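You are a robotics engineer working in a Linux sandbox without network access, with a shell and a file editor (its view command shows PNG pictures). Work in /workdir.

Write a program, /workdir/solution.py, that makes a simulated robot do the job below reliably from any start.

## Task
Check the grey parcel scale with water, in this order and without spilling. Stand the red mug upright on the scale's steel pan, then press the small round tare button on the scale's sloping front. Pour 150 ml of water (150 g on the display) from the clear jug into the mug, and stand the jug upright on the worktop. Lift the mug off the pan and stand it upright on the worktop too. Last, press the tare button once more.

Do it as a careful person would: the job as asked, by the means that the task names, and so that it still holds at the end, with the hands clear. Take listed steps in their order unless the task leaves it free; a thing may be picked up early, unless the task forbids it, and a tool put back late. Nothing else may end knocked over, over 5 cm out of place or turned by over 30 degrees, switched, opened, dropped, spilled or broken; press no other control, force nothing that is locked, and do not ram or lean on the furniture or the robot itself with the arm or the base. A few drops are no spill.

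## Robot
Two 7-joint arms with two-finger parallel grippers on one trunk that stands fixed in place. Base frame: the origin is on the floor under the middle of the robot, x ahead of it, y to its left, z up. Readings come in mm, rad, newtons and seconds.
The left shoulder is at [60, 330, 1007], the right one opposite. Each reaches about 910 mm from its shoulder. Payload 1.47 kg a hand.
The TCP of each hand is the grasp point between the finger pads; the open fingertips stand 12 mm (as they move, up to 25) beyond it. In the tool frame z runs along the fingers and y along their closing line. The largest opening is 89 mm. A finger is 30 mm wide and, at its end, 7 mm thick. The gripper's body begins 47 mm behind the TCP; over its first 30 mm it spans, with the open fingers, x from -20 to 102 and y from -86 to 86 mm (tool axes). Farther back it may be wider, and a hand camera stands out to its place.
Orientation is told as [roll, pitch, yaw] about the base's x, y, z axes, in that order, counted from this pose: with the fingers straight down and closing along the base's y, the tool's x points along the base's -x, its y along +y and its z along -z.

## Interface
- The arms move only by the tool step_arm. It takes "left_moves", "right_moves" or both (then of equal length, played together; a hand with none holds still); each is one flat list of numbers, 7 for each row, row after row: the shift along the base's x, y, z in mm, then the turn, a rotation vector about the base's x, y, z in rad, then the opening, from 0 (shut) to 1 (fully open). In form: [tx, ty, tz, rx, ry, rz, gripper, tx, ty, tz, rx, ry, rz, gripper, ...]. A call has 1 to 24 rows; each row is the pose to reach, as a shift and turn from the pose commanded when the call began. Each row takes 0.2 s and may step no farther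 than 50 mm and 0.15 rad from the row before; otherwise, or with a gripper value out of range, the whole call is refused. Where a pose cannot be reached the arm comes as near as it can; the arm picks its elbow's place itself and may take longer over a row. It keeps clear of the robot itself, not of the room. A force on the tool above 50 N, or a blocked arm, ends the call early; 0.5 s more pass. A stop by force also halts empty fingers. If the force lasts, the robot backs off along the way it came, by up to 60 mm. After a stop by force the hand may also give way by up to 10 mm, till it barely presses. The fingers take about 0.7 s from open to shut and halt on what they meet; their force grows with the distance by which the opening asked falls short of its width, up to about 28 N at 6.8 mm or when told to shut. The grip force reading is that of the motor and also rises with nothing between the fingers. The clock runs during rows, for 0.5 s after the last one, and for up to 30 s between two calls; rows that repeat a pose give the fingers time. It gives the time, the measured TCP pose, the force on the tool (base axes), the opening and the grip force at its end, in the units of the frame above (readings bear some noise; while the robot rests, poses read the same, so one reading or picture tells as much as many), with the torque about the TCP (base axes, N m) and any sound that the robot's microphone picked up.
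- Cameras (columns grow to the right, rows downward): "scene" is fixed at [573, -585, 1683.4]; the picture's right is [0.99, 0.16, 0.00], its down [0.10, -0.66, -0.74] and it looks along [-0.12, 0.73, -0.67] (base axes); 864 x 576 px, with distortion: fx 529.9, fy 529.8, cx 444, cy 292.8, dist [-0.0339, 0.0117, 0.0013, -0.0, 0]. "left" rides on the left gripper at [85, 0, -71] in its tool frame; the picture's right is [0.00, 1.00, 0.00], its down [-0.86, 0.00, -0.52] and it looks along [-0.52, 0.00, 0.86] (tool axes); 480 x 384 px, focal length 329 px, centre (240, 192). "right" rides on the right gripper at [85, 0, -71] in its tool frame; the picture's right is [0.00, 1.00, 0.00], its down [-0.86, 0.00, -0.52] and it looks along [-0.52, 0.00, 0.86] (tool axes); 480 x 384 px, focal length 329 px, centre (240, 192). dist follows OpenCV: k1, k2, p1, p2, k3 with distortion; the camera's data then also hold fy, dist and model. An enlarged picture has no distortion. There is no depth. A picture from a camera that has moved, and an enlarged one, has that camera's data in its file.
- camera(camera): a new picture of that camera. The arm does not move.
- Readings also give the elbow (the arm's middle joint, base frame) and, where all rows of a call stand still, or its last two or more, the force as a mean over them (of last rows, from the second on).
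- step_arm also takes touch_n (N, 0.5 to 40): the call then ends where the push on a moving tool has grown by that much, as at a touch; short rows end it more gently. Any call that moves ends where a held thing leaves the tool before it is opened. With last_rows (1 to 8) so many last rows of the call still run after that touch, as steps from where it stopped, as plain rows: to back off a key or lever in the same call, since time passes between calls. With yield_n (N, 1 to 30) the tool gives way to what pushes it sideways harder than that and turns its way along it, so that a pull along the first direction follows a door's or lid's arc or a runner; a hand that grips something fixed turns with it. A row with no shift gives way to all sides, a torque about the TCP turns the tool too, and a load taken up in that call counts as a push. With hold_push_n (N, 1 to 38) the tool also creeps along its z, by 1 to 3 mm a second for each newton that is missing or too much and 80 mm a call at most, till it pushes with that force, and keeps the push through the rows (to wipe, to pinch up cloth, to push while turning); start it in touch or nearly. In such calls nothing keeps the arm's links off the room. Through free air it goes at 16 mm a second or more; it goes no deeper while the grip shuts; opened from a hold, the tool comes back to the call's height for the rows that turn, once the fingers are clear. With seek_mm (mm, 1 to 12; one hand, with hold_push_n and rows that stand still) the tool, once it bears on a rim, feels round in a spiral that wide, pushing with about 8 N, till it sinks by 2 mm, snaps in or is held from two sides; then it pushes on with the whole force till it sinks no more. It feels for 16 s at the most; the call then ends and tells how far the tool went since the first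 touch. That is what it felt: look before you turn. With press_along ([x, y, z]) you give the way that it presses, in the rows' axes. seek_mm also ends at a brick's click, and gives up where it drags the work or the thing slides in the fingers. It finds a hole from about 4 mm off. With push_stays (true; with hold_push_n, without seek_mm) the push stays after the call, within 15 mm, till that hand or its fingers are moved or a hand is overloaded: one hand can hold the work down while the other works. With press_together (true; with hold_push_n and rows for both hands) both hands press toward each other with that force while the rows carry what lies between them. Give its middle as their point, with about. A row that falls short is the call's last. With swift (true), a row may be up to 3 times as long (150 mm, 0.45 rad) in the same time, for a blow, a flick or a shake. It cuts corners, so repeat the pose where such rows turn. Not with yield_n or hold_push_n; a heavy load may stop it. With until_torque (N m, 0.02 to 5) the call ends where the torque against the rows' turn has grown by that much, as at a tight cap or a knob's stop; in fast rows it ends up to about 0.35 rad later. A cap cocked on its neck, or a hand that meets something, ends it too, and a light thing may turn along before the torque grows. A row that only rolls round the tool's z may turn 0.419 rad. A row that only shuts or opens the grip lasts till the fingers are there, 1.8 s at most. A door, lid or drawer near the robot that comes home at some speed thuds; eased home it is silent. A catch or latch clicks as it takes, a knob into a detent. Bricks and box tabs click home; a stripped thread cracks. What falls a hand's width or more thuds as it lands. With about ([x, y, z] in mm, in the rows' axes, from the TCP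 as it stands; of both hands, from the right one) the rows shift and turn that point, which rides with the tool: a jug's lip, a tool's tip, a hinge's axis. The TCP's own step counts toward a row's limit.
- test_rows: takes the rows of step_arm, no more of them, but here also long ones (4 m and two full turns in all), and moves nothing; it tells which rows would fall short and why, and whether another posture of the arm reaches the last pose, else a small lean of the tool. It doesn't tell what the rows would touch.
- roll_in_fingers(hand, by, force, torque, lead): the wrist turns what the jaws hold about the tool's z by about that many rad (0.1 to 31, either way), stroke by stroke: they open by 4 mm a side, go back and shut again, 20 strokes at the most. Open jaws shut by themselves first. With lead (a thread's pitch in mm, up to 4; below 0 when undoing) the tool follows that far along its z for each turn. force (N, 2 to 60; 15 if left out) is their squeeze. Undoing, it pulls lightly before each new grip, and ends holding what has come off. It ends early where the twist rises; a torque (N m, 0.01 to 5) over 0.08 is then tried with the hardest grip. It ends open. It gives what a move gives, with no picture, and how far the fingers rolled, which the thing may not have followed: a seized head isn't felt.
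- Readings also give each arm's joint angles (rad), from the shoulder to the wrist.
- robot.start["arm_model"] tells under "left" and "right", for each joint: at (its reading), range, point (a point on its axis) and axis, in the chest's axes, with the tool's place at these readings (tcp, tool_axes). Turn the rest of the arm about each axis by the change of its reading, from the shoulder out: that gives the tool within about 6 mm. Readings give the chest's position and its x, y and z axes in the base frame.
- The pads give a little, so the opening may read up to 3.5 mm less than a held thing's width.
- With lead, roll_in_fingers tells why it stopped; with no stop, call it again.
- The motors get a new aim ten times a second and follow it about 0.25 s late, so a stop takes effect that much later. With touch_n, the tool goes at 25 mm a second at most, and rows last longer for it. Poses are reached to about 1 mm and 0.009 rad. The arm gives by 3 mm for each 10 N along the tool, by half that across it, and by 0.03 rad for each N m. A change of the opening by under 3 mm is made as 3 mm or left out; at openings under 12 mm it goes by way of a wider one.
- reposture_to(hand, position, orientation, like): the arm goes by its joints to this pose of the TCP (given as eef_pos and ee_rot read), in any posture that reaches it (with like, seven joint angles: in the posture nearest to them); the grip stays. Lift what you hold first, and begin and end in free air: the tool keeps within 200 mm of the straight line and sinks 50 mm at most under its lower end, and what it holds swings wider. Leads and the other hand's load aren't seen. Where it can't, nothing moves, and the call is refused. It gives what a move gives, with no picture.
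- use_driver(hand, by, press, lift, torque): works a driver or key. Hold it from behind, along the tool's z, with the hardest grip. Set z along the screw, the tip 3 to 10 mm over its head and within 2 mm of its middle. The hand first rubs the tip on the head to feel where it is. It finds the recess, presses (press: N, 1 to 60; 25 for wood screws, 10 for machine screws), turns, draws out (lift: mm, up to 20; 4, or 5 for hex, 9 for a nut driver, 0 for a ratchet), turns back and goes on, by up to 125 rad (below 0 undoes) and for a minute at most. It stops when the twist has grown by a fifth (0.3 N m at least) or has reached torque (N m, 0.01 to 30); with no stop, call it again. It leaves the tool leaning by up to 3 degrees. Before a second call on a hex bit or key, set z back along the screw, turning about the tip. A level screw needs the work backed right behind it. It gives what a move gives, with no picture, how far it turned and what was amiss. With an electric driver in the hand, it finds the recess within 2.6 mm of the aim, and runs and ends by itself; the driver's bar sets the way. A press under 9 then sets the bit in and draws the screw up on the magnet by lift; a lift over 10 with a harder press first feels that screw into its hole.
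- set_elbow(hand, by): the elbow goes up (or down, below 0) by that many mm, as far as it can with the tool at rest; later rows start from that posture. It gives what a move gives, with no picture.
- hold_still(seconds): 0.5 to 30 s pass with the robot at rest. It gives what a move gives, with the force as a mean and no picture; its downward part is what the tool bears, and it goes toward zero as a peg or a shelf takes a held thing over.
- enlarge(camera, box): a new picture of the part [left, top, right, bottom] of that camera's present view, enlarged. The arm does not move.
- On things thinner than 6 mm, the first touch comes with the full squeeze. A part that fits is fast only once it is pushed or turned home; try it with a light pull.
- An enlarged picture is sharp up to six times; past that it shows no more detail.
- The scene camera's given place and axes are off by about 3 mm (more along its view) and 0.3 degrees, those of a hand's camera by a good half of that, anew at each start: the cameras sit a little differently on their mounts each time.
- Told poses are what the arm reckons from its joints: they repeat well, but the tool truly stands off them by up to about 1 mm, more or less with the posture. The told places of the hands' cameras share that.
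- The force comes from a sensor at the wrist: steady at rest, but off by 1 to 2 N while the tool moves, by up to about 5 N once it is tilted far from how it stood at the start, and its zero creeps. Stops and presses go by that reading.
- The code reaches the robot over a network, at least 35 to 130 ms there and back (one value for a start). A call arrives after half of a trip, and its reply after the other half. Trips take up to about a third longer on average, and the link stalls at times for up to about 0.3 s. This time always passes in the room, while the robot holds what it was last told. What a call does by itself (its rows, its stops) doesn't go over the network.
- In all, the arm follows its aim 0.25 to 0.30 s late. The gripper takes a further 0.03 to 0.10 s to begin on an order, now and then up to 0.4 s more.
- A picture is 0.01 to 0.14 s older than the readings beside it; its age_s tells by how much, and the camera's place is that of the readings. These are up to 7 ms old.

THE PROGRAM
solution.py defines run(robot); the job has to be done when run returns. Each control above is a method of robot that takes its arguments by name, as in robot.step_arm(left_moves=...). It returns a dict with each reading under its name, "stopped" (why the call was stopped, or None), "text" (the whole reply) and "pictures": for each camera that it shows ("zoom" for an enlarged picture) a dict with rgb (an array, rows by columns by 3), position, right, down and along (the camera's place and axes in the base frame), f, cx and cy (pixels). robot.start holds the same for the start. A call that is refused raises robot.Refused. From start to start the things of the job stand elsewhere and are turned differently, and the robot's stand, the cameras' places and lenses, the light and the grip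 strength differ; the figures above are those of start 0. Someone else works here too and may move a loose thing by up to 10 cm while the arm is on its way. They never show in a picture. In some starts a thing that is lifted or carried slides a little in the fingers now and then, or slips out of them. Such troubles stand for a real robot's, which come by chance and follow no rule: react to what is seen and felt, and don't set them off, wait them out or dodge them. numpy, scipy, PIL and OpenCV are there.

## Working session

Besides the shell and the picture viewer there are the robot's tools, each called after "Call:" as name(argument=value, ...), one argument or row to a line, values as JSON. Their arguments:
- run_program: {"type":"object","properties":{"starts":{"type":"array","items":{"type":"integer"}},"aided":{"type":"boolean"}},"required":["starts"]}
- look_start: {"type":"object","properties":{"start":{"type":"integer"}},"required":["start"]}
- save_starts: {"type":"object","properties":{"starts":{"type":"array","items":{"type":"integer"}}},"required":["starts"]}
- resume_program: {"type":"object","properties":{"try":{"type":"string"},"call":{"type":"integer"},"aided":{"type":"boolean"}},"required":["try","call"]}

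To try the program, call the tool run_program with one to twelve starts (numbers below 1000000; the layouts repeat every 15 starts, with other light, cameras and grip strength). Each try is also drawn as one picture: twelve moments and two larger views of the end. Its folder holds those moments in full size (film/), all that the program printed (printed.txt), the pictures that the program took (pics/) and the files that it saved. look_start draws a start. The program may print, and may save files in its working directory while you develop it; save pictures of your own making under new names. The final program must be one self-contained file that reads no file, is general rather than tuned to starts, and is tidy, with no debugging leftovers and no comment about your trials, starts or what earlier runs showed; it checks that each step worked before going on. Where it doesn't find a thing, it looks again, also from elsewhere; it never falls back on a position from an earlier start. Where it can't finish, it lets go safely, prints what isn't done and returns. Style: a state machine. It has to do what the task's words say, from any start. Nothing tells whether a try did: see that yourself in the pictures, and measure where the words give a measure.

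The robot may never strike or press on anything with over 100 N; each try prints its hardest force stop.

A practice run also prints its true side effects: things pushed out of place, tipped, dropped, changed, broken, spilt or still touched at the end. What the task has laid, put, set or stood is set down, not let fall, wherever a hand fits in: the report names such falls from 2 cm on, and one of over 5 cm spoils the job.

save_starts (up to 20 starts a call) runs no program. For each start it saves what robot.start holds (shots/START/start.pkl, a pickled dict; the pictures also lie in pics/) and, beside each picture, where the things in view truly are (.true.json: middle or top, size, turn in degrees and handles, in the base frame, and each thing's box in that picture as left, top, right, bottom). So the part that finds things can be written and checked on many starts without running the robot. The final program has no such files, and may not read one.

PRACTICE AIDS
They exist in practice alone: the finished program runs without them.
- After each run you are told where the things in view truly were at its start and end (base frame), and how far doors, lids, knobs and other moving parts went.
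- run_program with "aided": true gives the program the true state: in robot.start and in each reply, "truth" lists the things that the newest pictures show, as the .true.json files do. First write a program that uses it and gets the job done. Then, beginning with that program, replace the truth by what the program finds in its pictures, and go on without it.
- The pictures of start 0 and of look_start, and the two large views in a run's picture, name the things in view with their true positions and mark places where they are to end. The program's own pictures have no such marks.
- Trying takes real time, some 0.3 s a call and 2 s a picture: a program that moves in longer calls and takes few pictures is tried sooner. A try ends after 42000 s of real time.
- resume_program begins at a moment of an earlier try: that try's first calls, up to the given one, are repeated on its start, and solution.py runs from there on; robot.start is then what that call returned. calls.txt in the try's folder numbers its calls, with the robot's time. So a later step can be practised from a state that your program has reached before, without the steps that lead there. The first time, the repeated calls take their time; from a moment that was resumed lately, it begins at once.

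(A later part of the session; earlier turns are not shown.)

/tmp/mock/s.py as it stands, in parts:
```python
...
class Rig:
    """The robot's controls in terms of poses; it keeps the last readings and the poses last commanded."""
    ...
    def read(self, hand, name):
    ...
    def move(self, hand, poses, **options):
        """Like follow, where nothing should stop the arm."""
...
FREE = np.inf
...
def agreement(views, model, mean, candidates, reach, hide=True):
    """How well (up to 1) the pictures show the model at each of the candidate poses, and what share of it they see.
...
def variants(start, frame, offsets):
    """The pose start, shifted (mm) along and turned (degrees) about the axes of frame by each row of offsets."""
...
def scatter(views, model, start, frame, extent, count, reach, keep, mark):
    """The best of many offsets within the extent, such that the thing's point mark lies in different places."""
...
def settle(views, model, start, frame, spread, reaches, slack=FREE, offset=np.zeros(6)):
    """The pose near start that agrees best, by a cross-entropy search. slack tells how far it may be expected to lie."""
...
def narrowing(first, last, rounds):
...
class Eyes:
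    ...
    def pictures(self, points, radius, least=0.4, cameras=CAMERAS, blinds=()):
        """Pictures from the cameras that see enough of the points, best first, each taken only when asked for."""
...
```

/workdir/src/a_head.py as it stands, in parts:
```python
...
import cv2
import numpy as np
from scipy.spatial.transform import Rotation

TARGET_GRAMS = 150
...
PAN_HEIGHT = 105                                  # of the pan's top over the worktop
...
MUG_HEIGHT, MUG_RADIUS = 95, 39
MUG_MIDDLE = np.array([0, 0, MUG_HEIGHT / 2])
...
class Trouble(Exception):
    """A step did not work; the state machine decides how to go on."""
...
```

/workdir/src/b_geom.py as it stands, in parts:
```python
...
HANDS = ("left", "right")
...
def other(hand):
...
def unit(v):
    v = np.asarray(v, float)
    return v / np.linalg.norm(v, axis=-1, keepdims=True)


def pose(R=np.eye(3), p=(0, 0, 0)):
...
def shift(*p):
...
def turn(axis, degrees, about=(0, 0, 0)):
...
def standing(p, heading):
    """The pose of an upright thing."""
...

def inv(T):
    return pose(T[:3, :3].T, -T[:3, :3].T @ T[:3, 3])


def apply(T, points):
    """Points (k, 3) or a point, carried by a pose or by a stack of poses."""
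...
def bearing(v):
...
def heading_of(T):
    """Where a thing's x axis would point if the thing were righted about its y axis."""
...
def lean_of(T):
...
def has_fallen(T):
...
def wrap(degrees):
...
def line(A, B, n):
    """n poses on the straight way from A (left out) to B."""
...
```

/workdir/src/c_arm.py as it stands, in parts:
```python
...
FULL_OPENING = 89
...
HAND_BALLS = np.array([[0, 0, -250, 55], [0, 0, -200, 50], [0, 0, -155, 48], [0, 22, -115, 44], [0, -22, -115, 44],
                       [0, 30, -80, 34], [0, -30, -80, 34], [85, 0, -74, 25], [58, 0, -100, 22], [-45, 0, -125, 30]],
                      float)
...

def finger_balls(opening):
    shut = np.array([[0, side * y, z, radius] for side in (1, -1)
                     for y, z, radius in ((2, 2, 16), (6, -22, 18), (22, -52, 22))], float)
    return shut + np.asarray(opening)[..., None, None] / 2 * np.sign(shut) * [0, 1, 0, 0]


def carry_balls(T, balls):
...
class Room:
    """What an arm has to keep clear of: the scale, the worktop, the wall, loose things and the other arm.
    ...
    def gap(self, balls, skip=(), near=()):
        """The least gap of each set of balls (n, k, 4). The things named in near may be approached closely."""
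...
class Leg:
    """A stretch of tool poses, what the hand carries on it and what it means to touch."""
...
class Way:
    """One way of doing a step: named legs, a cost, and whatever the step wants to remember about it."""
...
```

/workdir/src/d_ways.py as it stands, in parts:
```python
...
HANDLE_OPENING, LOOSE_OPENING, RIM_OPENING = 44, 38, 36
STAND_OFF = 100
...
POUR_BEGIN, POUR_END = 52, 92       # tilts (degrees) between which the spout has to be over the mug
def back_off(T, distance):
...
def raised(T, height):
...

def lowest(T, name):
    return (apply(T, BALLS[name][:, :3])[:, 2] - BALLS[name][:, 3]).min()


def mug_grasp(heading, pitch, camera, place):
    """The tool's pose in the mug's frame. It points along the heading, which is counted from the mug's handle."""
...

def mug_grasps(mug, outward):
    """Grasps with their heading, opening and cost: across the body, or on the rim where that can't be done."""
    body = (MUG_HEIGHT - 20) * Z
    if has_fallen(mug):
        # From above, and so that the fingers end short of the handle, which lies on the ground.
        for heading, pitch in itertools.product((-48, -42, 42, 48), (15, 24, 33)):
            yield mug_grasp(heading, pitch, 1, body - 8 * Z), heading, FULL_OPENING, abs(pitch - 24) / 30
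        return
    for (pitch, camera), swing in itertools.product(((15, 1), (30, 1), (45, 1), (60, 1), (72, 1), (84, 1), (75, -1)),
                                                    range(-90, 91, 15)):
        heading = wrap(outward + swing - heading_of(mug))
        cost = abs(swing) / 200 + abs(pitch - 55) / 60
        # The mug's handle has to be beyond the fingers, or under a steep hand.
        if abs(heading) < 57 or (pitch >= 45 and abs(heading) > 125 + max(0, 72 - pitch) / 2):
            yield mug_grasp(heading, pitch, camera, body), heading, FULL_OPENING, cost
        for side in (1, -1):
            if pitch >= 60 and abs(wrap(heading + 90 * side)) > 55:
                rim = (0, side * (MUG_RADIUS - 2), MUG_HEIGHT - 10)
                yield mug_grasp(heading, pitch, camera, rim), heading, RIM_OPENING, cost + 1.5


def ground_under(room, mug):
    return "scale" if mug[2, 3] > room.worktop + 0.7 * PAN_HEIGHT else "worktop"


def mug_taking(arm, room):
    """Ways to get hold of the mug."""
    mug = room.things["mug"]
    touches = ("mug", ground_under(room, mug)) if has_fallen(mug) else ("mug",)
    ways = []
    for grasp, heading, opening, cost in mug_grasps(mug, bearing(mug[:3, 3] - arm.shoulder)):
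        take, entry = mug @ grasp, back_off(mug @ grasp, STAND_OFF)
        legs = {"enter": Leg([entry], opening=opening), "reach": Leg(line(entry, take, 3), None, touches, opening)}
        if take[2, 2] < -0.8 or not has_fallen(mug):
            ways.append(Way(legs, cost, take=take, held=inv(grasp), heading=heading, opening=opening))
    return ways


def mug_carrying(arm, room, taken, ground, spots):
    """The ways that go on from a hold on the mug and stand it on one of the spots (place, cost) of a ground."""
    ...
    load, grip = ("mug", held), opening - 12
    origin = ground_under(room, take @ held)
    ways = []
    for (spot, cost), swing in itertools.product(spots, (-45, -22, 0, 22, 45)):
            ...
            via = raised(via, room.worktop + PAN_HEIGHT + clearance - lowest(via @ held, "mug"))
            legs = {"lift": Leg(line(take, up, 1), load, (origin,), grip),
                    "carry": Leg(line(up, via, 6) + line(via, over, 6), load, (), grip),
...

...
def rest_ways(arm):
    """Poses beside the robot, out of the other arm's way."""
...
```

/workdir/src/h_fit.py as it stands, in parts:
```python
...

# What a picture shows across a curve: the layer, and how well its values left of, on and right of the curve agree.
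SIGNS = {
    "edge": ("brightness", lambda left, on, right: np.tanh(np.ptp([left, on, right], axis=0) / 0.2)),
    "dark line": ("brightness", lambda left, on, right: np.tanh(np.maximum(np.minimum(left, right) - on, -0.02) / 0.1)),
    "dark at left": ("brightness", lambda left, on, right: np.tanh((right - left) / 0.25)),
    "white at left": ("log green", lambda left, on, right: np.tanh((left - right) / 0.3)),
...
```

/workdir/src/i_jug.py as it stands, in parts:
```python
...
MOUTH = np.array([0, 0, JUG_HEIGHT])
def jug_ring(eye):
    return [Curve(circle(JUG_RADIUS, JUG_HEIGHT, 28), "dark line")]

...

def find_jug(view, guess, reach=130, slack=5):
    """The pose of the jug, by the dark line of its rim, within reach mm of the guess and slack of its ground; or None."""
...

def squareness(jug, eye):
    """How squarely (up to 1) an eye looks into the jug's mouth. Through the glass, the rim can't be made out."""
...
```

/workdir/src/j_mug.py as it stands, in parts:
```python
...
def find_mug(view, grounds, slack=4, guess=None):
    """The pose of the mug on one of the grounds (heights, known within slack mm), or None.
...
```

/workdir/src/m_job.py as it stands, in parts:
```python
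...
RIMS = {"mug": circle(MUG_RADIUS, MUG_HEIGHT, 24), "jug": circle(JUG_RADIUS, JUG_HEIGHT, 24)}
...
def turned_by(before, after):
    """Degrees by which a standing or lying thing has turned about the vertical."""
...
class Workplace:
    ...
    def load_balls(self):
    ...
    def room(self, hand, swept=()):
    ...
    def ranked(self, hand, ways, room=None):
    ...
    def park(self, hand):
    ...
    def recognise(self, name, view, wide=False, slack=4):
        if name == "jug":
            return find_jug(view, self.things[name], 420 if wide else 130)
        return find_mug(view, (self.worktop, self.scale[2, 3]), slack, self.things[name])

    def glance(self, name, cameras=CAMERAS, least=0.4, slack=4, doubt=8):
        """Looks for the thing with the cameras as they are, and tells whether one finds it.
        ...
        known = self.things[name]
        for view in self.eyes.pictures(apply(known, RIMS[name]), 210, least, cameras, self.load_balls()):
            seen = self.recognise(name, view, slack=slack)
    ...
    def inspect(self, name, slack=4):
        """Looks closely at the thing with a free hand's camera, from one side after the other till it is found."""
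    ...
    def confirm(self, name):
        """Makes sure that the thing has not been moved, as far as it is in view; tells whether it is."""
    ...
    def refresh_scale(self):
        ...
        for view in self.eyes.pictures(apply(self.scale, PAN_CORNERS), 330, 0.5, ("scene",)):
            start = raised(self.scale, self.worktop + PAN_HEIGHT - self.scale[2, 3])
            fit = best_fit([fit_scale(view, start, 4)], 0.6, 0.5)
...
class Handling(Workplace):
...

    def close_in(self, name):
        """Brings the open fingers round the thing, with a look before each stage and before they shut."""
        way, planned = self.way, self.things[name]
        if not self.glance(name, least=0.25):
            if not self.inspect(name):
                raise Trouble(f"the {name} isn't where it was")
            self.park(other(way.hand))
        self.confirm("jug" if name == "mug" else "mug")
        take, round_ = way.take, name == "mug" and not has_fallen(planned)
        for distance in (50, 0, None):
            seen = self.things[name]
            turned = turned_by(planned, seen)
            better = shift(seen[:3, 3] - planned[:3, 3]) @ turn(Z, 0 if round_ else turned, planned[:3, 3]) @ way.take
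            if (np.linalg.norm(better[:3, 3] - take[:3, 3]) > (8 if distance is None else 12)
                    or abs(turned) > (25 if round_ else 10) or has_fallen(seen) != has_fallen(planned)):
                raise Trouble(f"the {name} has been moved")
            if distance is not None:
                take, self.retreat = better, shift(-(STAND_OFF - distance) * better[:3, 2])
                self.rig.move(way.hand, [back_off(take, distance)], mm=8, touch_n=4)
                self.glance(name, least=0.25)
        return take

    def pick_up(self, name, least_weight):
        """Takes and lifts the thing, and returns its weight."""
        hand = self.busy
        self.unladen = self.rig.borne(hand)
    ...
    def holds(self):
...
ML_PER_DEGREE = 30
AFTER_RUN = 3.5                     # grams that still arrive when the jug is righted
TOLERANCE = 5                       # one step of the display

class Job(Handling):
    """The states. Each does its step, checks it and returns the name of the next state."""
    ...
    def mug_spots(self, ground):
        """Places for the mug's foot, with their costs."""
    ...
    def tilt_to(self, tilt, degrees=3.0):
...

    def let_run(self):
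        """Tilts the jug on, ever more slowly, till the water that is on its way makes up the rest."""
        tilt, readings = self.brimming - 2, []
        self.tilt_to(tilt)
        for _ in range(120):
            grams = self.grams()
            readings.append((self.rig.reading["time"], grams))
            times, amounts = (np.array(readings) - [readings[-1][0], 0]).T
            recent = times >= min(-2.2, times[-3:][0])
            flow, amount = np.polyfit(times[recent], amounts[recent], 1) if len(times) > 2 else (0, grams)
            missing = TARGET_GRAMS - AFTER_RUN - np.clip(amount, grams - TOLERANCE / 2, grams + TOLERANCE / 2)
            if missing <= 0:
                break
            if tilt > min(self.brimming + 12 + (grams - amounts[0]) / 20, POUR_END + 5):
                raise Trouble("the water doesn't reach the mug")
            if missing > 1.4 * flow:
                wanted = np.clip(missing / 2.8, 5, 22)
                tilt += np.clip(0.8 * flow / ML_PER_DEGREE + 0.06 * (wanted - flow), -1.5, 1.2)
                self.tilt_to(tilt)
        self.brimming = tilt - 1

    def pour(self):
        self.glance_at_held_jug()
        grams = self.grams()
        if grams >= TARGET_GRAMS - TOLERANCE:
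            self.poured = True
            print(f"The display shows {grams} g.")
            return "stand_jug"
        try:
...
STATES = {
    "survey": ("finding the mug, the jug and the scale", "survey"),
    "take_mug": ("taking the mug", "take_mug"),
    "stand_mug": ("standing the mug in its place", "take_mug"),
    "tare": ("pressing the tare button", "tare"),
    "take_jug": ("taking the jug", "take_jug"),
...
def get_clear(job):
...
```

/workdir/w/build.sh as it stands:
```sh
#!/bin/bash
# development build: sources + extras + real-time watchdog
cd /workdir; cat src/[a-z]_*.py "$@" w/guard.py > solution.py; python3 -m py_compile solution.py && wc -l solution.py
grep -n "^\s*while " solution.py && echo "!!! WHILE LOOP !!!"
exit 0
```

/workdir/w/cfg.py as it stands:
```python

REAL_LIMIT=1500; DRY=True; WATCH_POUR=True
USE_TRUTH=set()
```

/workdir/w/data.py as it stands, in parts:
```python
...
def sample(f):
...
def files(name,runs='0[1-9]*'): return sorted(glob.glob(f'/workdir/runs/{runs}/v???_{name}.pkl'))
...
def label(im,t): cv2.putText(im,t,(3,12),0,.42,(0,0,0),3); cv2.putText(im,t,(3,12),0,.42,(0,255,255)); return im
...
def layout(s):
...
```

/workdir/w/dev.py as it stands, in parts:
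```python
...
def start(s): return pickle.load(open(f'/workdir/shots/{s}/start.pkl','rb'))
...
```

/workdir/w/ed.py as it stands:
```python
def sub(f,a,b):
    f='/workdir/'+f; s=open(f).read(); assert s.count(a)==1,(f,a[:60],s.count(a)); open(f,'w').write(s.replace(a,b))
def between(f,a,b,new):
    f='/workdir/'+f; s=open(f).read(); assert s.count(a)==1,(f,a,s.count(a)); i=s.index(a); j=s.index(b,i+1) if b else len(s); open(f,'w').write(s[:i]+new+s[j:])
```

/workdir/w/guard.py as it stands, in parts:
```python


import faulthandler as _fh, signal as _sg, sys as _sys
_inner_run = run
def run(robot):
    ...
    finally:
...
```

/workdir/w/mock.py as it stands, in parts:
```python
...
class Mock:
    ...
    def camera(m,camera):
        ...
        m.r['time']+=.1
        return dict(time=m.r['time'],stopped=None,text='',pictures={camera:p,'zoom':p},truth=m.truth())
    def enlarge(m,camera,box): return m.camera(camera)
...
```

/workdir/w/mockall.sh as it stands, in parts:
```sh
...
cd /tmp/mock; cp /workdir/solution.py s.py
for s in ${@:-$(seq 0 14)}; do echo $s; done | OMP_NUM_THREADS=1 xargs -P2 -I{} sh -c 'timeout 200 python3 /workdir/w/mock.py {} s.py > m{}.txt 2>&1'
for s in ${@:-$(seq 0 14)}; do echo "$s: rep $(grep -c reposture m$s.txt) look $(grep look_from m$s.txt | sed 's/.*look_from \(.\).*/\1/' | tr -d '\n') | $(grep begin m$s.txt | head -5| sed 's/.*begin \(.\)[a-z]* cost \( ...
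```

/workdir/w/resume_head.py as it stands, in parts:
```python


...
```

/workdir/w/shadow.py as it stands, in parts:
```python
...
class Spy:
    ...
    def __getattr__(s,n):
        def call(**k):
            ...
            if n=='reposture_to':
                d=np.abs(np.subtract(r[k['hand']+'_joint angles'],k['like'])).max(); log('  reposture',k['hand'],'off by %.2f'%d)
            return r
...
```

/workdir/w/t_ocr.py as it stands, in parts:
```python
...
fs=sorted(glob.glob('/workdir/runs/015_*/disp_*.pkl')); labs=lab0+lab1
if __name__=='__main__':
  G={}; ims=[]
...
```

```bash
cd /workdir && python3 - <<'E'
exec(open('w/ed.py').read())
sub('src/b_geom.py','''def inv(T):
    return pose(T[:3, :3].T, -T[:3, :3].T @ T[:3, 3])


''','')
sub('src/a_head.py','import numpy as np\n','import numpy as np\nfrom numpy.linalg import inv, norm\n')
between('src/i_jug.py','def find_jug','def squareness','''def find_jug(view, guess, reach=130):
    """The pose of the jug, by the dark line of its rim, on the same ground as the guess and within reach mm; or None."""
    fits, views, slack = [], [view], [FREE, FREE, 5, 1, 1, FREE]
    tries = min(reach ** 2 // 3, 30000)
    for offset in scatter(views, jug_ring, guess, guess, [reach, reach, 0, 0, 0, 0], tries, 5, reach // 30, MOUTH):
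        ring = settle(views, jug_ring, guess, guess, [2, 2, 2, 0, 0, 0], narrowing(5, 3, 3), slack, offset)
        turned = variants(ring.pose, ring.pose, np.outer(np.arange(0, 360, 4), [0, 0, 0, 0, 0, 1]))
        jug = max(turned, key=lambda T: agreement(views, jug_spout, T, T[None], 3.5, hide=False)[0][0])
        slid = (guess[2, 3] - jug[2, 3]) / (apply(jug, MOUTH) - view.eye)[2] * (apply(jug, MOUTH) - view.eye)
        jug = shift(np.clip(slid, -10, 10)) @ jug
        fit = settle(views, jug_rim, jug, jug, [2, 2, 3, 0, 0, 3], narrowing(4, 2.5, 7), slack)
        score, share = agreement(views, jug_spout, fit.pose, fit.pose[None], 2.5)
        if score[0] > 0.3 and share > 0.5:
            fits.append(fit)
    best = best_fit(fits, 0.42, 0.55)
    if best:
        return best.pose
    # A part of the rim tells no more than that the jug is still where it was.
    part = settle(views, jug_rim, guess, guess, [2, 2, 2, 0, 0, 0], narrowing(4, 2.5, 6), [3, 3, 3, 1, 1, 1])
    return guess if best_fit([part], 0.5, 0.15) and norm((part.pose - guess)[:3, 3]) < 8 else None


''')
sub('src/m_job.py','''            return find_jug(view, self.things[name], 420 if wide else 130)
''','''            return find_jug(view, at_height(self.things[name], self.worktop), 420 if wide else 130)
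''')
sub('src/m_job.py','start = raised(self.scale, self.worktop + PAN_HEIGHT - self.scale[2, 3])','start = at_height(self.scale, self.worktop + PAN_HEIGHT)')
sub('src/d_ways.py','''def lowest(T, name):''','''def at_height(T, z):
    return raised(T, z - T[2, 3])


def lowest(T, name):''')
sub('src/m_job.py','''        for view in self.eyes.pictures(apply(known, RIMS[name]), 210, least, cameras, self.load_balls()):''',
'''        blinds = [balls + [0, 0, 0, 12] for balls in self.load_balls()]
        for view in self.eyes.pictures(apply(known, RIMS[name]), 210, least, cameras, blinds):''')
# fallen mug
between('src/d_ways.py','def mug_grasps','def mug_carrying','''def mug_grasps(mug, outward):
    """Grasps with their heading, opening and cost: across the body, or on the rim where that can't be done."""
    fallen = has_fallen(mug)
    body = (MUG_HEIGHT - (28 if fallen else 20)) * Z
    for (pitch, camera), swing in itertools.product(((15, 1), (30, 1), (45, 1), (60, 1), (72, 1), (84, 1), (75, -1)),
                                                    range(-180, 180, 8) if fallen else range(-90, 91, 15)):
        heading = swing if fallen else wrap(outward + swing - heading_of(mug))
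        grasp = mug_grasp(heading, pitch, camera, body)
        cost = 4 * (1 + mug[2] @ grasp[:, 2]) if fallen else abs(swing) / 200 + abs(pitch - 55) / 60
        # The mug's handle has to be beyond the fingers, or under a steep hand.
        if abs(heading) < 57 - 8 * fallen or (pitch >= 45 and abs(heading) > 125 + max(0, 72 - pitch) / 2):
            yield grasp, heading, FULL_OPENING, cost
        for side in (1, -1):
            if pitch >= 60 and abs(wrap(heading + 90 * side)) > 55 and not fallen:
                rim = (0, side * (MUG_RADIUS - 2), MUG_HEIGHT - 10)
                yield mug_grasp(heading, pitch, camera, rim), heading, RIM_OPENING, cost + 1.5


def grounds_of(room, mug):
    """What the mug rests on."""
    if has_fallen(mug):
        return "worktop", "scale"
    return ("scale",) if mug[2, 3] > room.worktop + PAN_HEIGHT / 2 else ("worktop",)


def mug_taking(arm, room):
    """Ways to get hold of the mug. Round a fallen one, the fingers come close to what it rests on."""
    mug = room.things["mug"]
    touches = ("mug", *grounds_of(room, mug)) if has_fallen(mug) else ("mug",)
    ways = []
    for grasp, heading, opening, cost in mug_grasps(mug, bearing(mug[:3, 3] - arm.shoulder)):
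        take, entry = mug @ grasp, back_off(mug @ grasp, STAND_OFF)
        legs = {"enter": Leg([entry], opening=opening), "reach": Leg(line(entry, take, 3), None, touches, opening)}
        if not has_fallen(mug) or room.gap(carry_balls(take, FINGER_CORNERS)[None], ("mug",))[0] > 4:
            ways.append(Way(legs, cost, take=take, held=inv(grasp), heading=heading, opening=opening))
    return ways


''')
sub('src/d_ways.py','''    origin = ground_under(room, take @ held)
''','')
sub('src/d_ways.py','Leg(line(take, up, 1), load, (origin,), grip)','Leg(line(take, up, 1), load, grounds_of(room, take @ held), grip)')
sub('src/c_arm.py','''

def finger_balls(opening):''','''FINGER_CORNERS = np.array(list(itertools.product((-15, 15), (-55, -40, 40, 55), (-25, 15), (0,))), float)


def finger_balls(opening):''')
between('src/m_job.py','    def close_in','    def pick_up','''    def close_in(self, name):
        """Brings the open fingers round the thing, with a look before each stage and before they shut."""
        way, planned = self.way, self.things[name]
        if not self.glance(name, least=0.15):
            if not self.inspect(name):
                raise Trouble(f"the {name} isn't where it was")
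            self.park(other(way.hand))
        self.confirm("jug" if name == "mug" else "mug")
        take, round_ = way.take, name == "mug" and not has_fallen(planned)
        for distance in (50, 0, None):
            seen = self.things[name]
            turned = turned_by(planned, seen)
            better = (shift(apply(seen, MUG_MIDDLE)) @ turn(Z, 0 if round_ else turned)
                      @ shift(-apply(planned, MUG_MIDDLE)) @ way.take)
            if (norm(better[:3, 3] - take[:3, 3]) > (8 if distance is None else 12)
                    or abs(turned) > (25 if round_ else 10) or abs(lean_of(seen) - lean_of(planned)) > 10):
                raise Trouble(f"the {name} has been moved")
            if distance is not None:
                take, self.retreat = better, shift(-(STAND_OFF - distance) * better[:3, 2])
                self.rig.move(way.hand, [back_off(take, distance)], mm=8, touch_n=6)
                if not has_fallen(planned):
                    self.glance(name, least=0.25)
        return take

''')
between('src/m_job.py','    def let_run','    def pour(self)','''    def let_run(self):
        """Tilts the jug on, ever more slowly, till the water that is on its way makes up the rest."""
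        tilt, readings = self.brimming - 2, []
        self.tilt_to(tilt)
        now = self.rig.reading["time"]
        for _ in range(150):
            grams = self.grams()
            now = max(now, self.rig.reading["time"]) + LOOK_TIME
            readings.append((now, grams))
            times, amounts = (np.array(readings) - [now, 0]).T
            recent = times >= min(-2.2, times[-3:][0])
            flow, amount = np.polyfit(times[recent], amounts[recent], 1) if len(times) > 2 else (0, grams)
            missing = TARGET_GRAMS - AFTER_RUN - np.clip(amount, grams - TOLERANCE / 2, grams + TOLERANCE / 2)
            if missing <= 0:
                break
            if tilt > min(self.brimming + 12 + (grams - amounts[0]) / 20, POUR_END + 5):
                raise Trouble("the water doesn't reach the mug")
            if missing > 1.4 * flow:
                wanted = np.clip(missing / 2.8, 5, 22)
                tilt += np.clip(0.8 * flow / ML_PER_DEGREE + 0.06 * (wanted - flow), -1.5, 1.2)
                self.tilt_to(tilt)
        self.brimming = tilt - 1

''')
sub('src/m_job.py','''TOLERANCE = 5 ''','''LOOK_TIME = 0.12                    # seconds that a reading of the display takes
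TOLERANCE = 5 ''')
sub('src/m_job.py','''            print(f"The display shows {grams} g.")
''','''            print(f"The display shows {grams} g" + (", which is too much." if grams > TARGET_GRAMS + TOLERANCE else "."))
''')
sub('w/mock.py',"return dict(time=m.r['time'],stopped=None,text='',pictures","return dict(stopped=None,text='',pictures")
E
sed -i 's/np\.linalg\.norm/norm/g' src/*.py; sed -i 's/^from numpy.linalg import inv, norm/from numpy.linalg import inv, norm/' src/a_head.py; grep -n "norm\b" src/*.py | grep -v "norm(" ; timeout 500 python3 w/t_fj.py
```

```text
src/a_head.py:15:from numpy.linalg import inv, norm
016s13/007 left [ 0.1  0.1 -0.5] -1.5 score 0.70 share 1.00 spout 0.45 1.00  0.13s
016s3/018 scene None
016s6/003 scene None
016s6/018 scene None
016s6/019 scene None
016s6/020 scene None
016s6/035 scene None
016s8/027 scene [2.8 0.2 3.7] -3.0 score 0.86 share 1.00 spout 0.97 1.00  0.13s
019s1/044 scene [ 3.9 -3.4  0.5] 1.6 score 0.70 share 1.00 spout 0.53 1.00  0.12s
019s1/053 scene [ 3.9 -2.3 -0.7] 0.6 score 0.83 share 1.00 spout 0.60 1.00  0.12s
019s10/051 scene None
019s2/003 scene [-13.2   0.8   0.2] 1.8 score 0.53 share 1.00 spout 0.98 1.00  0.12s
019s2/020 scene [-13.3   0.9   0.1] 2.3 score 0.57 share 1.00 spout 0.96 1.00  0.16s
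019s2/021 scene [-15.9   3.2  -2.7] 2.5 score 0.54 share 1.00 spout 0.97 1.00  0.14s
019s2/022 scene [-14.1   2.   -0.8] -1.1 score 0.75 share 1.00 spout 0.99 1.00  0.14s
019s2/062 scene [-14.    1.7  -0.6] 2.0 score 0.49 share 1.00 spout 0.70 1.00  0.16s
023s12/007 scene None
023s4/006 scene None
023s4/007 left [-2.7 -1.6  2.3] 0.9 score 0.62 share 1.00 spout 0.45 1.00  0.13s
023s4/011 scene None
023s4/019 scene None
023s4/020 left None
023s4/024 scene None
023s4/025 left None
023s4/029 scene None
023s4/030 left None
023s4/034 scene None
023s4/035 left [-79.6 -58.7  -5.5] 113.3 score 0.47 share 0.66 spout 0.30 1.00  0.14s
023s4/042 scene None
023s4/043 scene None
023s6/006 scene None
023s6/011 scene None
023s6/019 scene None
023s6/020 left None
023s6/024 scene None
023s6/025 left None
023s6/028 scene None
023s6/029 scene None
023s6/034 scene None
023s6/038 scene None
023s6/044 scene None
58 median [-0.7 -0.5  0.4 -0. ] abs 90% [1.8 1.9 2.3 2. ]
88 median [ 0.1  1.4  1.4 -0.1] abs 90% [5.1 6.3 4.9 2.3]
```

```bash
cd /workdir && python3 - <<'E'
exec(open('w/ed.py').read())
between('src/i_jug.py','def find_jug','def squareness','''def find_jug(view, guess, reach=130):
    """The pose of the jug, by the dark line of its rim, on the same ground as the guess and within reach mm; or None."""
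    fits, views, slack = [], [view], [FREE, FREE, 5, 1, 1, FREE]
    # A part of the rim tells no more than that the jug is still where it was.
    part = settle(views, jug_rim, guess, guess, [3, 3, 3, 0, 0, 0], narrowing(4, 2.5, 7), [3, 3, 3, 1, 1, 1])
    if part.score > 0.45 and 0.12 < part.share < 0.6 and norm((part.pose - guess)[:3, 3]) < 9:
        return guess
    tries = min(reach ** 2 // 3, 30000)
    for offset in scatter(views, jug_ring, guess, guess, [reach, reach, 0, 0, 0, 0], tries, 5, reach // 30, MOUTH):
        ring = settle(views, jug_ring, guess, guess, [2, 2, 2, 0, 0, 0], narrowing(5, 3, 3), slack, offset).pose
        turned = variants(ring, ring, np.outer(np.arange(0, 360, 4), [0, 0, 0, 0, 0, 1]))
        jug = max(turned, key=lambda T: agreement(views, jug_spout, T, T[None], 3.5, hide=False)[0][0])
        sight = apply(jug, MOUTH) - view.eye
        jug = shift(sight * (guess[2, 3] - jug[2, 3]) / min(sight[2], -norm(sight) / 3)) @ jug
        fit = settle(views, jug_rim, jug, jug, [2, 2, 3, 0, 0, 3], narrowing(4, 2.5, 7), slack)
        score, share = agreement(views, jug_spout, fit.pose, fit.pose[None], 2.5)
        if score[0] > 0.35 and share > 0.5 and fit.score * fit.share > 0.36:
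            fits.append(fit)
    best = best_fit(fits, 0.42, 0.55)
    return best and best.pose


''')
E
cat > w/t_x.py <<'E'
exec(open('/workdir/w/data.py').read())
rng=np.random.default_rng(0); ims=[]
for f in files('find_jug','023*'):
    d=sample(f); v=d['views'][0]; T=d['truth']
    sh=agreement([v],jug_rim,T,T[None],2.5)[1]
    if sh>.62: 
        if d['tag'] in('023s6/011','023s6/019','023s4/024','023s12/007'): ims.append(label(fit(v.rgb[:,:,::-1].copy(),400),d['tag']))
        continue
    out=[]
    for dist in (2,3,4,5,12,16,20,30,50,80):
        g=standing(T[:3,3]+dist*dirv(rng.uniform(0,360)),heading_of(T)+rng.uniform(-2,2)); r=find_jug(v,g)
        out.append('-' if r is None else 'same' if r is g else '%.0f'%norm(r[:3,3]-T[:3,3]))
    print(d['tag'],v.camera,'%.2f'%sh,*out)
mont(ims,'w/b.png',2)
E
python3 w/t_x.py
```

```text
023s12/007 scene 0.00 - - - - - - - - - -
023s4/020 left 0.26 same same same same same same same - - -
023s4/025 left 0.20 same same same same same - - - - -
023s4/030 left 0.20 same same same same - same - - - -
023s4/035 left 0.20 same same same same same - - - - -
023s4/048 right 0.58 same same same same 4 4 4 4 4 4
023s6/006 scene 0.58 - - - - - - - - - -
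023s6/011 scene 0.54 - - - - - - - - - -
023s6/020 left 0.24 same same same same - - - - - -
023s6/025 left 0.22 same same same same - same - - - -
```

View /workdir/w/b.png

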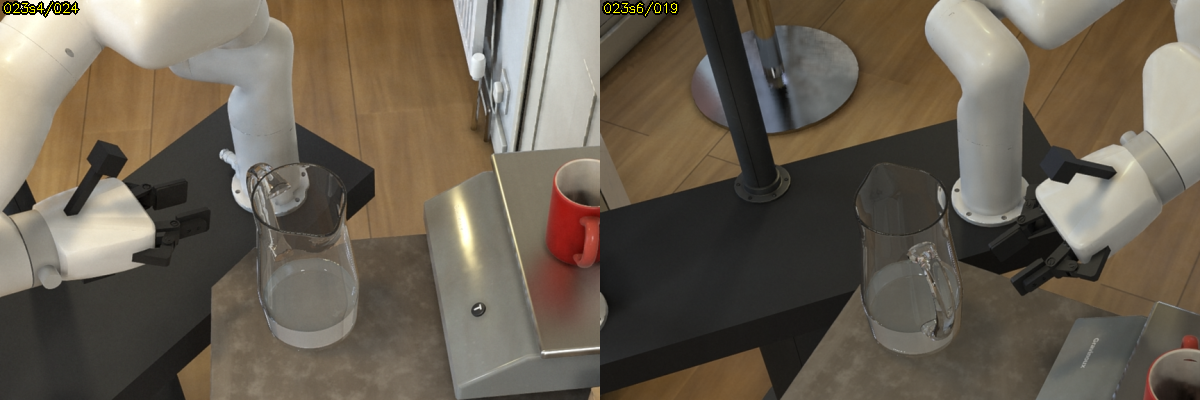

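```bash
cd /workdir && python3 - <<'E'
exec(open('w/ed.py').read())
sub('src/h_fit.py','''# What a picture shows across''','''def glass_rim(left, on, right):
    """The jug's rim is a dark line, but a light one before black."""
    darker, lighter = np.minimum(left, right) - on, on - np.maximum(left, right)
    return np.tanh(np.maximum(np.where(np.maximum(left, right) < np.log(90), np.maximum(darker, lighter), darker), -0.02) / 0.1)


# What a picture shows across''')
sub('src/h_fit.py','''    "dark line": ("brightness", lambda left, on, right: np.tanh(np.maximum(np.minimum(left, right) - on, -0.02) / 0.1)),
''','''    "glass rim": ("brightness", glass_rim),
''')
E
sed -i 's/"dark line")/"glass rim")/' src/i_jug.py; grep -c "dark line\"" src/*.py | grep -v ":0"; timeout 500 python3 w/t_fj.py | awk '/None/{printf "%s ",$1; next}{print}'; cat w/t_fj2.py w/t_fh.py | head -50
```

```text
016s13/007 left [ 0.1  0.1 -0.5] -1.5 score 0.70 share 1.00 spout 0.45 1.00  0.13s
016s13/020 scene [-6.   2.8  2.6] 1.2 score 0.57 share 1.00 spout 0.99 1.00  0.13s
016s3/018 016s6/003 016s6/018 016s6/019 016s6/020 016s6/035 scene [ 2.5  7.8 -9.4] 2.3 score 0.61 share 1.00 spout 0.67 1.00  0.13s
016s8/027 scene [2.8 0.2 3.7] -3.0 score 0.86 share 1.00 spout 0.97 1.00  0.13s
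019s1/044 scene [ 3.9 -3.4  0.5] 1.6 score 0.70 share 1.00 spout 0.53 1.00  0.13s
019s1/053 scene [ 3.9 -2.3 -0.7] 0.6 score 0.83 share 1.00 spout 0.60 1.00  0.13s
019s10/007 right [-0.1 -1.2  3.2] 3.0 score 0.69 share 1.00 spout 0.65 1.00  0.12s
019s10/051 019s2/003 scene [-14.2   1.7  -0.9] 2.0 score 0.53 share 1.00 spout 0.98 1.00  0.13s
019s2/020 scene [-12.4   0.5   0.7] -0.4 score 0.63 share 1.00 spout 0.99 1.00  0.14s
019s2/021 scene [-14.5   2.8  -2.3] 0.5 score 0.61 share 1.00 spout 0.97 1.00  0.13s
019s2/022 scene [-12.7   0.9   0.2] -0.2 score 0.75 share 1.00 spout 0.99 1.00  0.13s
019s2/062 scene [-13.7   1.5  -0.3] 2.0 score 0.49 share 1.00 spout 0.69 1.00  0.14s
023s12/007 023s4/006 023s4/007 left [-2.7 -1.6  2.3] 0.9 score 0.62 share 1.00 spout 0.45 1.00  0.14s
023s4/011 023s4/019 023s4/020 023s4/024 023s4/025 023s4/029 023s4/030 023s4/034 023s4/035 023s4/042 023s4/043 023s6/006 023s6/011 023s6/019 023s6/020 023s6/024 023s6/025 023s6/028 023s6/029 023s6/034 023s6/038 023s6/044 57 median [-0.6 -0.4  0.4 -0. ] abs 90% [1.8 1.9 2.3 2. ]
89 median [ 0.2  1.3  1.3 -0.2] abs 90% [5.1 6.4 5.  2.2]
exec(open('/workdir/w/data.py').read())
_bf=best_fit; LAST=[None]
def best_fit(f,*a,**k): LAST[0]=_bf(f,0,0); return _bf(f,*a,**k)
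ok=0
def one(tag,v,s):
    L=layout(s); T=L['jug']; g=shift(apply(L['scale'],[0,-200,0])*[1,1,0]+[0,0,T[2,3]+3]); t=time.time(); r=find_jug(v,g,420,8); t=time.time()-t; F=LAST[0]
    print(tag,'at',apply(inv(L['scale']),T[:3,3])[:2].round(),None if r is None else (r[:3,3]-T[:3,3]).round(),F and '%.2f %.0f'%(F.score,wrap(heading_of(F.pose)-heading_of(T))),'%.1fs'%t)
for s in [*range(15),*range(105,120)]: one(str(s),View(start(s)['pictures']['scene'],'scene'),s)
exec(open('/workdir/w/data.py').read())
_bf=best_fit; LAST=[None]
def best_fit(f,*a,**k): LAST[0]=_bf(f,0,0); return _bf(f,*a,**k)
for f in files('fit_held_jug'):
    d=calibrate(sample(f)); T=d['truth']; nom=d['args'][0]; g=nom@turn(Y,-4.3,HANDLE_BAR); S=layout(start_of(d))
    for vs in ([[v] for v in d['views']]+[d['views']]*(len(d['views'])>1)):
        t=time.time(); r=fit_held_jug(vs,g); t=time.time()-t; F=LAST[0]; H=turn(Z,-heading_of(T))
        print(d['tag'],[v.camera for v in vs],'cos',np.array([unit(v.eye-apply(T,MOUTH))@T[:3,2]*10 for v in vs]),'prior',apply(H,apply(g,LIP)-apply(T,LIP)),'err',None if r is None else apply(H,apply(r,LIP)-apply(T,LIP)),'tilt %.1f'%(lean_of(F.pose)-lean_of(T)),'%.2f %.2f %.1fs'%(F.score,F.share,t))
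```

```bash
cd /workdir && python3 - <<'E'
exec(open('w/ed.py').read())
between('src/h_fit.py','def glass_rim','# What a picture shows across','')
sub('src/h_fit.py','''    "glass rim": ("brightness", glass_rim),
''','''    "dark line": ("brightness", lambda left, on, right: np.tanh(np.maximum(np.minimum(left, right) - on, -0.02) / 0.1)),
''')
E
sed -i 's/"glass rim")/"dark line")/' src/i_jug.py; (timeout 560 python3 w/t_fm.py > /tmp/fm.txt 2>&1 &) ; w/build.sh w/cfg.py w/shadow.py && mkdir -p /tmp/mock && timeout 500 w/mockall.sh 0 4 8 11; sleep 60; tail -32 /tmp/fm.txt | cut -c1-120
```

```text
2028 solution.py
0: rep 1 look lll | l1.7o89p60 l2.6o0p73 l1.5o44p14 l2.3o89p72 l2.7o0p73  | OK; 35 s, robot time 184;
4: rep 0 look rll | l1.4o89p60 l2.2o0p73 l1.4o44p14 l1.7o89p72 l2.2o0p73  | OK; 35 s, robot time 192;
8: rep 3 look rrr | l2.0o89p72 l0.5o0p59 l3.3o44p32 l1.6o89p60 l0.5o0p59  | OK; 46 s, robot time 195;
11: rep 3 look rlllll | l1.4o89p60 l1.6o0p67 r1.8o44p4 l1.4o89p60 l1.4o0p59  | OK; 47 s, robot time 213;
```

```bash
cd /workdir && sleep 100; tail -36 /tmp/fm.txt | cut -c1-120; grep -n "display" /tmp/mock/m0.txt | tail -32 | cut -c1-60 | awk '{print $1,$2,$(NF-5),$(NF-4),$(NF-3),$(NF-2)}' | tr '\n' ';'
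```

```text
28:[ 64.2| 64.2| 11] v14 display;43:[ 92.4| scene 0 tilt 47.50;66:[ 179.8| 179.8| 35] v33 display;
```

```bash
cd /workdir && cat w/e7.py | head -30; tail -12 runs/020_start11/solution.py | head -5; sed -n 20,40p runs/019_start11/calls.txt | tr '\n' ';'; sleep 120; tail -36 /tmp/fm.txt | cut -c1-120
```

```text
def run(robot):
    sp=resumed(robot,11); job=Job(sp); JOB[0]=job; rig=job.rig; h='left'
    print(robot.start['text'][:900])
    for k in range(4):
        v=job.eyes.picture('scene',rig.tool(h)[:3,3],200); cv2.imwrite(f'x_{k}.png',v.rgb[:,:,::-1])
        print(k,rig.reading['time'],rig.tool(h)[:3,3],rig.width(h),rig.read(h,'finger_force'),rig.read(h,'contact_force'),TRUTH.get('mug'))
        if k==0: cv2.imwrite(f'x_hand.png',job.eyes.picture(h).rgb[:,:,::-1])
        rig.wait(0.5)
_inner_run = run
def run(robot):
    limit = globals().get('REAL_LIMIT', 1200)
    try: _fh.dump_traceback_later(limit + 60, exit=True, file=_sys.__stderr__)
    except Exception as e: print('no faulthandler', e)
20 36.8 s step_arm;21 36.9 s camera;22 38.7 s step_arm;23 40.6 s step_arm;24 41.6 s hold_still;25 43.4 s step_arm;26 45.9 s step_arm;27 46.7 s step_arm;28 47.8 s hold_still;29 48.6 s step_arm;30 50.1 s step_arm;31 52.9 s step_arm;32 54.8 s step_arm;33 54.9 s camera;34 61.8 s step_arm;35 62.9 s hold_still;36 63.0 s camera;37 65.8 s step_arm;38 65.9 s camera;39 67.8 s step_arm;40 70.2 s step_arm;019s11/021 left lying True [ 0.8 -2.1  0.9] [-9.4 11.2  9.5] 0.83 2.2s
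019s11/022 left lying True [ 0.9 -1.8  0.5] [-9.  11.6  9.1] 0.85 2.0s
019s11/023 left lying True [ 0.8 -2.1  0.6] [-9.5 11.2  9.3] 0.87 1.9s
019s11/024 left lying True [ 0.5 -2.1  0.4] [-9.4 11.3  9.1] 0.82 2.1s
019s11/025 left lying True [ 0.6 -2.   0.6] [-9.4 11.4  9.3] 0.85 2.2s
019s11/026 left lying True [ 0.8 -2.1  0.2] [-9.3 11.2  8.9] 0.88 1.8s
019s12/021 scene None
019s12/063 scene [2.1 2.  0.3] 21.6 score 0.47 share 0.88  2.38s
019s2/001 scene [-19.2   6.1 -11.4] -1.0 score 0.62 share 1.00  1.03s
019s2/018 scene [-14.8   1.2  -0.7] 24.0 score 0.60 share 1.00  0.28s
019s2/023 scene [-14.8   1.1  -0.6] 20.0 score 0.59 share 1.00  0.31s
019s5/008 left [1.  3.2 0.1] 0.8 score 0.48 share 0.89  2.14s
023s12/014 scene [ 0.6  1.9 -2.1] -19.5 score 0.73 share 0.86  0.32s
023s12/024 scene [-0.3  1.4  1. ] 2.0 score 0.44 share 0.45  2.50s
023s12/031 scene [-1.1  2.6 -0.2] 5.1 score 0.40 share 0.44  4.77s
023s12/038 scene [-2.2  0.9  0.2] -34.0 score 0.59 share 0.67  0.35s
023s8/008 right [-0.8 -3.8  1.1] -22.1 score 0.50 share 1.00  2.25s
023s8/017 left lying True [-0.2 -0.7  0.1] [  9.7   4.6 -14.9] 0.72 2.3s
023s8/018 left lying True [-0.4 -1.2  0.2] [  9.3   3.7 -15. ] 0.73 2.2s
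023s8/019 left None
023s8/020 left None
023s8/021 scene lying True [-0.7 -7.3  8.1] [11.8 -5.8 -6.8] 0.79 2.6s
023s8/022 scene lying True [ 0.1 -6.5  5.4] [12.7 -5.5 -9.7] 0.73 3.0s
023s8/023 right lying True [ 3.2 -9.3  5.6] [ 18.  -12.7 -10.6] 0.73 2.2s
023s8/024 left None
023s8/025 scene lying True [-0.5 -7.   7.6] [12.3 -5.7 -7.2] 0.76 2.5s
023s8/026 scene lying True [ 0.1 -6.3  5. ] [ 12.8  -5.3 -10. ] 0.73 3.0s
023s8/027 right lying True [ 2.7 -9.1  5.8] [ 16.6 -11.7 -10.3] 0.71 2.2s
023s8/028 left None
023s8/029 scene lying True [-0.6 -7.3  8. ] [11.9 -5.8 -6.9] 0.79 2.5s
023s8/030 left None
117 [  8.6 -33.2 -47.9] 3.0 score 0.52 share 1.00  0.51s
121 [ 22.1 -45.7 -28.7] -1.0 score 0.58 share 1.00  0.52s
174 median [ 0.1 -0.2  0.2  0.   8.4  0.4] abs 90% [1.7 2.6 2.3 2.6 9.6 0.6]
121 median [ 0.6  2.  -0.6 -0.6  7.4  0.3] abs 90% [7.2 7.5 2.  4.9 8.7 0.7]
73 median [ 0.   2.5 -2.3 -1.   6.9  0.6] abs 90% [ 8.5  8.1 11.1  3.   7.5  1.3]
```

```bash
cd /workdir && cat > w/e8.py <<'E'


def from_layout(job,s):
    import json
    d=json.load(open(f'/workdir/shots/{s}/pics/000_scene.true.json')); d=d if isinstance(d,list) else d['things']
    for t in d: TRUTH.setdefault(t['name'],t)
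    d={t['name']:t for t in d}
    job.scale=true_scale(); job.worktop=910; job.unseen=None; job.things={n:true_thing(n,d) for n in('mug','jug')}; job.mug_home=job.things['mug'][:3,3]
def machine(job,state,until):
    for _ in range(8):
        try: state=getattr(job,state)()
        except Trouble as t:
            print(state,t); state=STATES[state][1]; get_clear(job)
        if state in until: return
def run(robot):
    s=8 if abs(robot.start['time']-72.8)<1 else 11
    sp=resumed(robot,s); job=Job(sp); JOB[0]=job; from_layout(job,s)
    machine(job,'take_mug',('tare',))
E
w/build.sh w/cfg.py w/shadow.py w/resume_head.py w/e8.py
```

```text
2052 solution.py
```

Call:
resume_program(
  try="023_start8",
  call=39,
  aided=true,
)

```text
start 8: the program ran to its end; ended at 97 s after 11 calls; force stops 0; side effects: red mug tipped; picture: runs/024_start8/film.png
truly, at the start (base frame, mm): mug middle [590.0, -65.0, 957.0], turned -154.0 degrees; parcel scale pan top [675.0, 293.0, 1015.0], turned -45.0 degrees; parcel scale tare button middle [602.0, 135.0, 974.0], slid to -0.0 (shut 0.0, open 2.0); water jug middle [399.0, -8.0, 1015.0], turned 112.0 degrees; short worktop top [714.0, 49.0, 910.0], turned 45.0 degrees; parcel scale middle [661.0, 279.0, 1120.0], turned -45.0 degrees
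truly, at the end (base frame, mm): mug middle [639.0, 6.0, 978.0], turned -151.0 degrees; parcel scale pan top [675.0, 293.0, 1015.0], turned -45.0 degrees; parcel scale tare button middle [602.0, 135.0, 974.0], slid to -0.0 (shut 0.0, open 2.0); water jug middle [399.0, -8.0, 1015.0], turned 112.0 degrees
truly, parts that move: parcel scale tare button slides from 0 (shut) to 2 (open) mm: -0 at the start, -0 to -0 on the way, -0 at the end
[  72.8| 108] == take_mug
[  81.3| 128]    look_from right cpu 1
[  81.3| 131]   v1 find_mug right [624.6 -14.  935.5] -144 LYING ERR [-31.  -29.2   4.8] 48.8 deg 2.2s
take_mug neither arm has a way to carry the mug
[  87.4| 143] == take_mug
[  87.4| 147]   v2 find_mug scene [624.3 -13.6 938.6] -139 LYING ERR [-31.3 -28.8   7.9] 50.4 deg 0.3s
take_mug neither arm has a way to carry the mug
[  87.4| 148] == take_mug
[  87.4| 152]   v3 find_mug scene [624.6 -14.1 936.3] -139 LYING ERR [-31.  -29.3   5.6] 50.1 deg 0.3s
take_mug neither arm has a way to carry the mug
[  87.4| 153] == take_mug
[  87.4| 157]   v4 find_mug scene [624.7 -14.3 936.4] -139 LYING ERR [-30.9 -29.6   5.7] 49.7 deg 0.3s
take_mug neither arm has a way to carry the mug
[  87.4| 158] == take_mug
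[  87.4| 161]   v5 find_mug scene [624.5 -14.5 936. ] -139 LYING ERR [-31.1 -29.7   5.3] 49.7 deg 0.3s
take_mug neither arm has a way to carry the mug
[  87.4| 162] == take_mug
[  87.4| 166]   v6 find_mug scene [624.6 -14.1 935.5] -139 LYING ERR [-31.  -29.3   4.8] 49.7 deg 0.3s
take_mug neither arm has a way to carry the mug
[  87.4| 167] == take_mug
[  87.4| 171]   v7 find_mug scene [624.6 -13.6 935. ] -139 LYING ERR [-31.  -28.9   4.3] 49.9 deg 0.3s
take_mug neither arm has a way to carry the mug
[  87.4| 172] == take_mug
[  87.4| 176]   v8 find_mug scene [624.5 -14.1 935.6] -139 LYING ERR [-31.1 -29.3   4.9] 50.0 deg 0.3s
take_mug neither arm has a way to carry the mug
```

```bash
cd /workdir && cat > w/t_x.py <<'E'
exec(open('/workdir/w/data.py').read())
import types
def make(s):
    st=start(s); job=Job.__new__(Job); job.rig=Rig(types.SimpleNamespace(start=st)); L=layout(s)
    job.scale,job.worktop,job.unseen=L['scale'],910,None; job.things={k:L[k] for k in('mug','jug')}; job.load=None; job.mug_home=L['mug'][:3,3]
    for h in HANDS:
        w=job.ranked(h,rest_ways(job.rig.arms[h]))[0]; job.rig.reading={**job.rig.reading,h+'_joint angles':w.posture}
    return job
if __name__=='__main__':
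  job=make(8)
  d=sample(glob.glob('runs/024_start8/v001*')[0]); mug=find_mug(d['views'][0],*d['args']); job.things['mug']=mug
  for hand in HANDS:
    arm,room=job.rig.arms[hand],job.room(hand)
    G=list(mug_grasps(mug,0)); T=mug_taking(arm,room); holds=job.ranked(hand,T)
    print(hand,len(G),len(T),len(holds),[(w.heading,round(w.cost,1),round(w.take[2,2],2)) for w in holds[:8]])
    for g,h,o,c in sorted(G,key=lambda g:g[3])[:12]: print('  ',h,'%.2f'%c,'%.0f'%lean_of(g@turn(X,180)),room.gap(carry_balls(mug@g,FINGER_CORNERS)[None],('mug',)))
    for w in holds[:3]:
        W=mug_carrying(arm,room,w,'scale',job.mug_spots('scale'))
        for name in W[0].legs:
            keep=list(W[0].legs)[:list(W[0].legs).index(name)+1]
            print(name,len(job.ranked(hand,[Way({k:x.legs[k] for k in keep}) for x in W])),end='; ')
        print()
E
python3 w/t_x.py
```

```text
left 147 22 0 []
   -172 0.01 45 [2.3]
   -164 0.03 45 [8.4]
   -180 0.03 45 [-4.9]
   -156 0.09 45 [14.2]
   172 0.09 45 [-11.6]
   -148 0.19 45 [14.]
   164 0.19 45 [-17.6]
   -172 0.21 30 [1.5]
   -164 0.22 30 [7.6]
   -180 0.23 30 [-5.8]
   -156 0.27 30 [12.8]
   172 0.27 30 [-12.4]
right 147 22 0 []
   -172 0.01 45 [2.3]
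   -164 0.03 45 [8.4]
   -180 0.03 45 [-4.9]
   -156 0.09 45 [14.2]
   172 0.09 45 [-11.6]
   -148 0.19 45 [14.]
   164 0.19 45 [-17.6]
   -172 0.21 30 [1.5]
   -164 0.22 30 [7.6]
   -180 0.23 30 [-5.8]
   -156 0.27 30 [12.8]
   172 0.27 30 [-12.4]
```

```bash
cd /workdir && cp w/t_x.py w/mk.py && sed -i '/^if __name__/,$d' w/mk.py && cat > w/t_x.py <<'E'
exec(open('/workdir/w/mk.py').read())
job=make(8)
d=sample(glob.glob('runs/024_start8/v001*')[0]); mug=find_mug(d['views'][0],*d['args']); job.things['mug']=mug
print(apply(inv(job.scale),apply(mug,MUG_MIDDLE)))
room=job.room('left'); T=mug_taking(job.rig.arms['left'],room)
for w in sorted(T,key=lambda w:w.cost)[:8]:
    out={}
    for nm,B in(('hand',HAND_BALLS),('tips',finger_balls(89))):
        b=carry_balls(w.take,B)[None]; names=['worktop','scale',*Room.BOXES,'mug','jug']
        out[nm]={n:int(room.gap(b,[m for m in names if m!=n])[0]) for n in names if room.gap(b,[m for m in names if m!=n])[0]<15}
    print(w.heading,out)
for s in range(15):
    d=json.load(open(f'shots/{s}/pics/000_scene.true.json')); d=d if isinstance(d,list) else d['things']; L=layout(s)
    print(s,apply(inv(L['scale']),L['mug'][:3,3])[:2].round(),apply(inv(L['scale']),L['jug'][:3,3])[:2].round(),end=' | ')
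E
python3 w/t_x.py
```

```text
[ 183.7 -217.1  -48.2]
-164 {'hand': {'beside': 1, 'mug': 3}, 'tips': {'scale': 12, 'mug': -9}}
-156 {'hand': {'beside': 1, 'mug': 3}, 'tips': {'beside': 8, 'mug': -9}}
-148 {'hand': {'beside': 1, 'mug': 3}, 'tips': {'beside': 1, 'mug': -9}}
-164 {'hand': {'scale': 1, 'beside': -24, 'mug': 11}, 'tips': {'scale': 11, 'beside': 1, 'mug': -9}}
-156 {'hand': {'scale': -2, 'beside': -23, 'mug': 11}, 'tips': {'beside': -5, 'mug': -9}}
-140 {'hand': {'beside': -2, 'mug': 4}, 'tips': {'beside': -5, 'mug': -9}}
-148 {'hand': {'scale': -5, 'beside': -22, 'mug': 11}, 'tips': {'beside': -11, 'mug': -9}}
-164 {'hand': {'scale': -3, 'beside': -43}, 'tips': {'scale': 11, 'beside': -9, 'mug': -9}}
0 [ 192. -316.] [  16. -349.] | 1 [ 186. -313.] [  49. -438.] | 2 [ 198. -313.] [ -39. -305.] | 3 [ 191. -317.] [  21. -357.] | 4 [ 200. -307.] [   1. -356.] | 5 [ 210. -307.] [ -25. -303.] | 6 [ 131. -304.] [ -93. -387.] | 7 [ 191. -315.] [ -11. -320.] | 8 [ 199. -295.] [  40. -417.] | 9 [ 161. -333.] [  -1. -393.] | 10 [ 189. -301.] [  -0. -411.] | 11 [ 188. -336.] [ -44. -362.] | 12 [ 164. -327.] [-126. -301.] | 13 [ 187. -336.] [  37. -352.] | 14 [ 206. -321.] [  45. -316.] | 
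```

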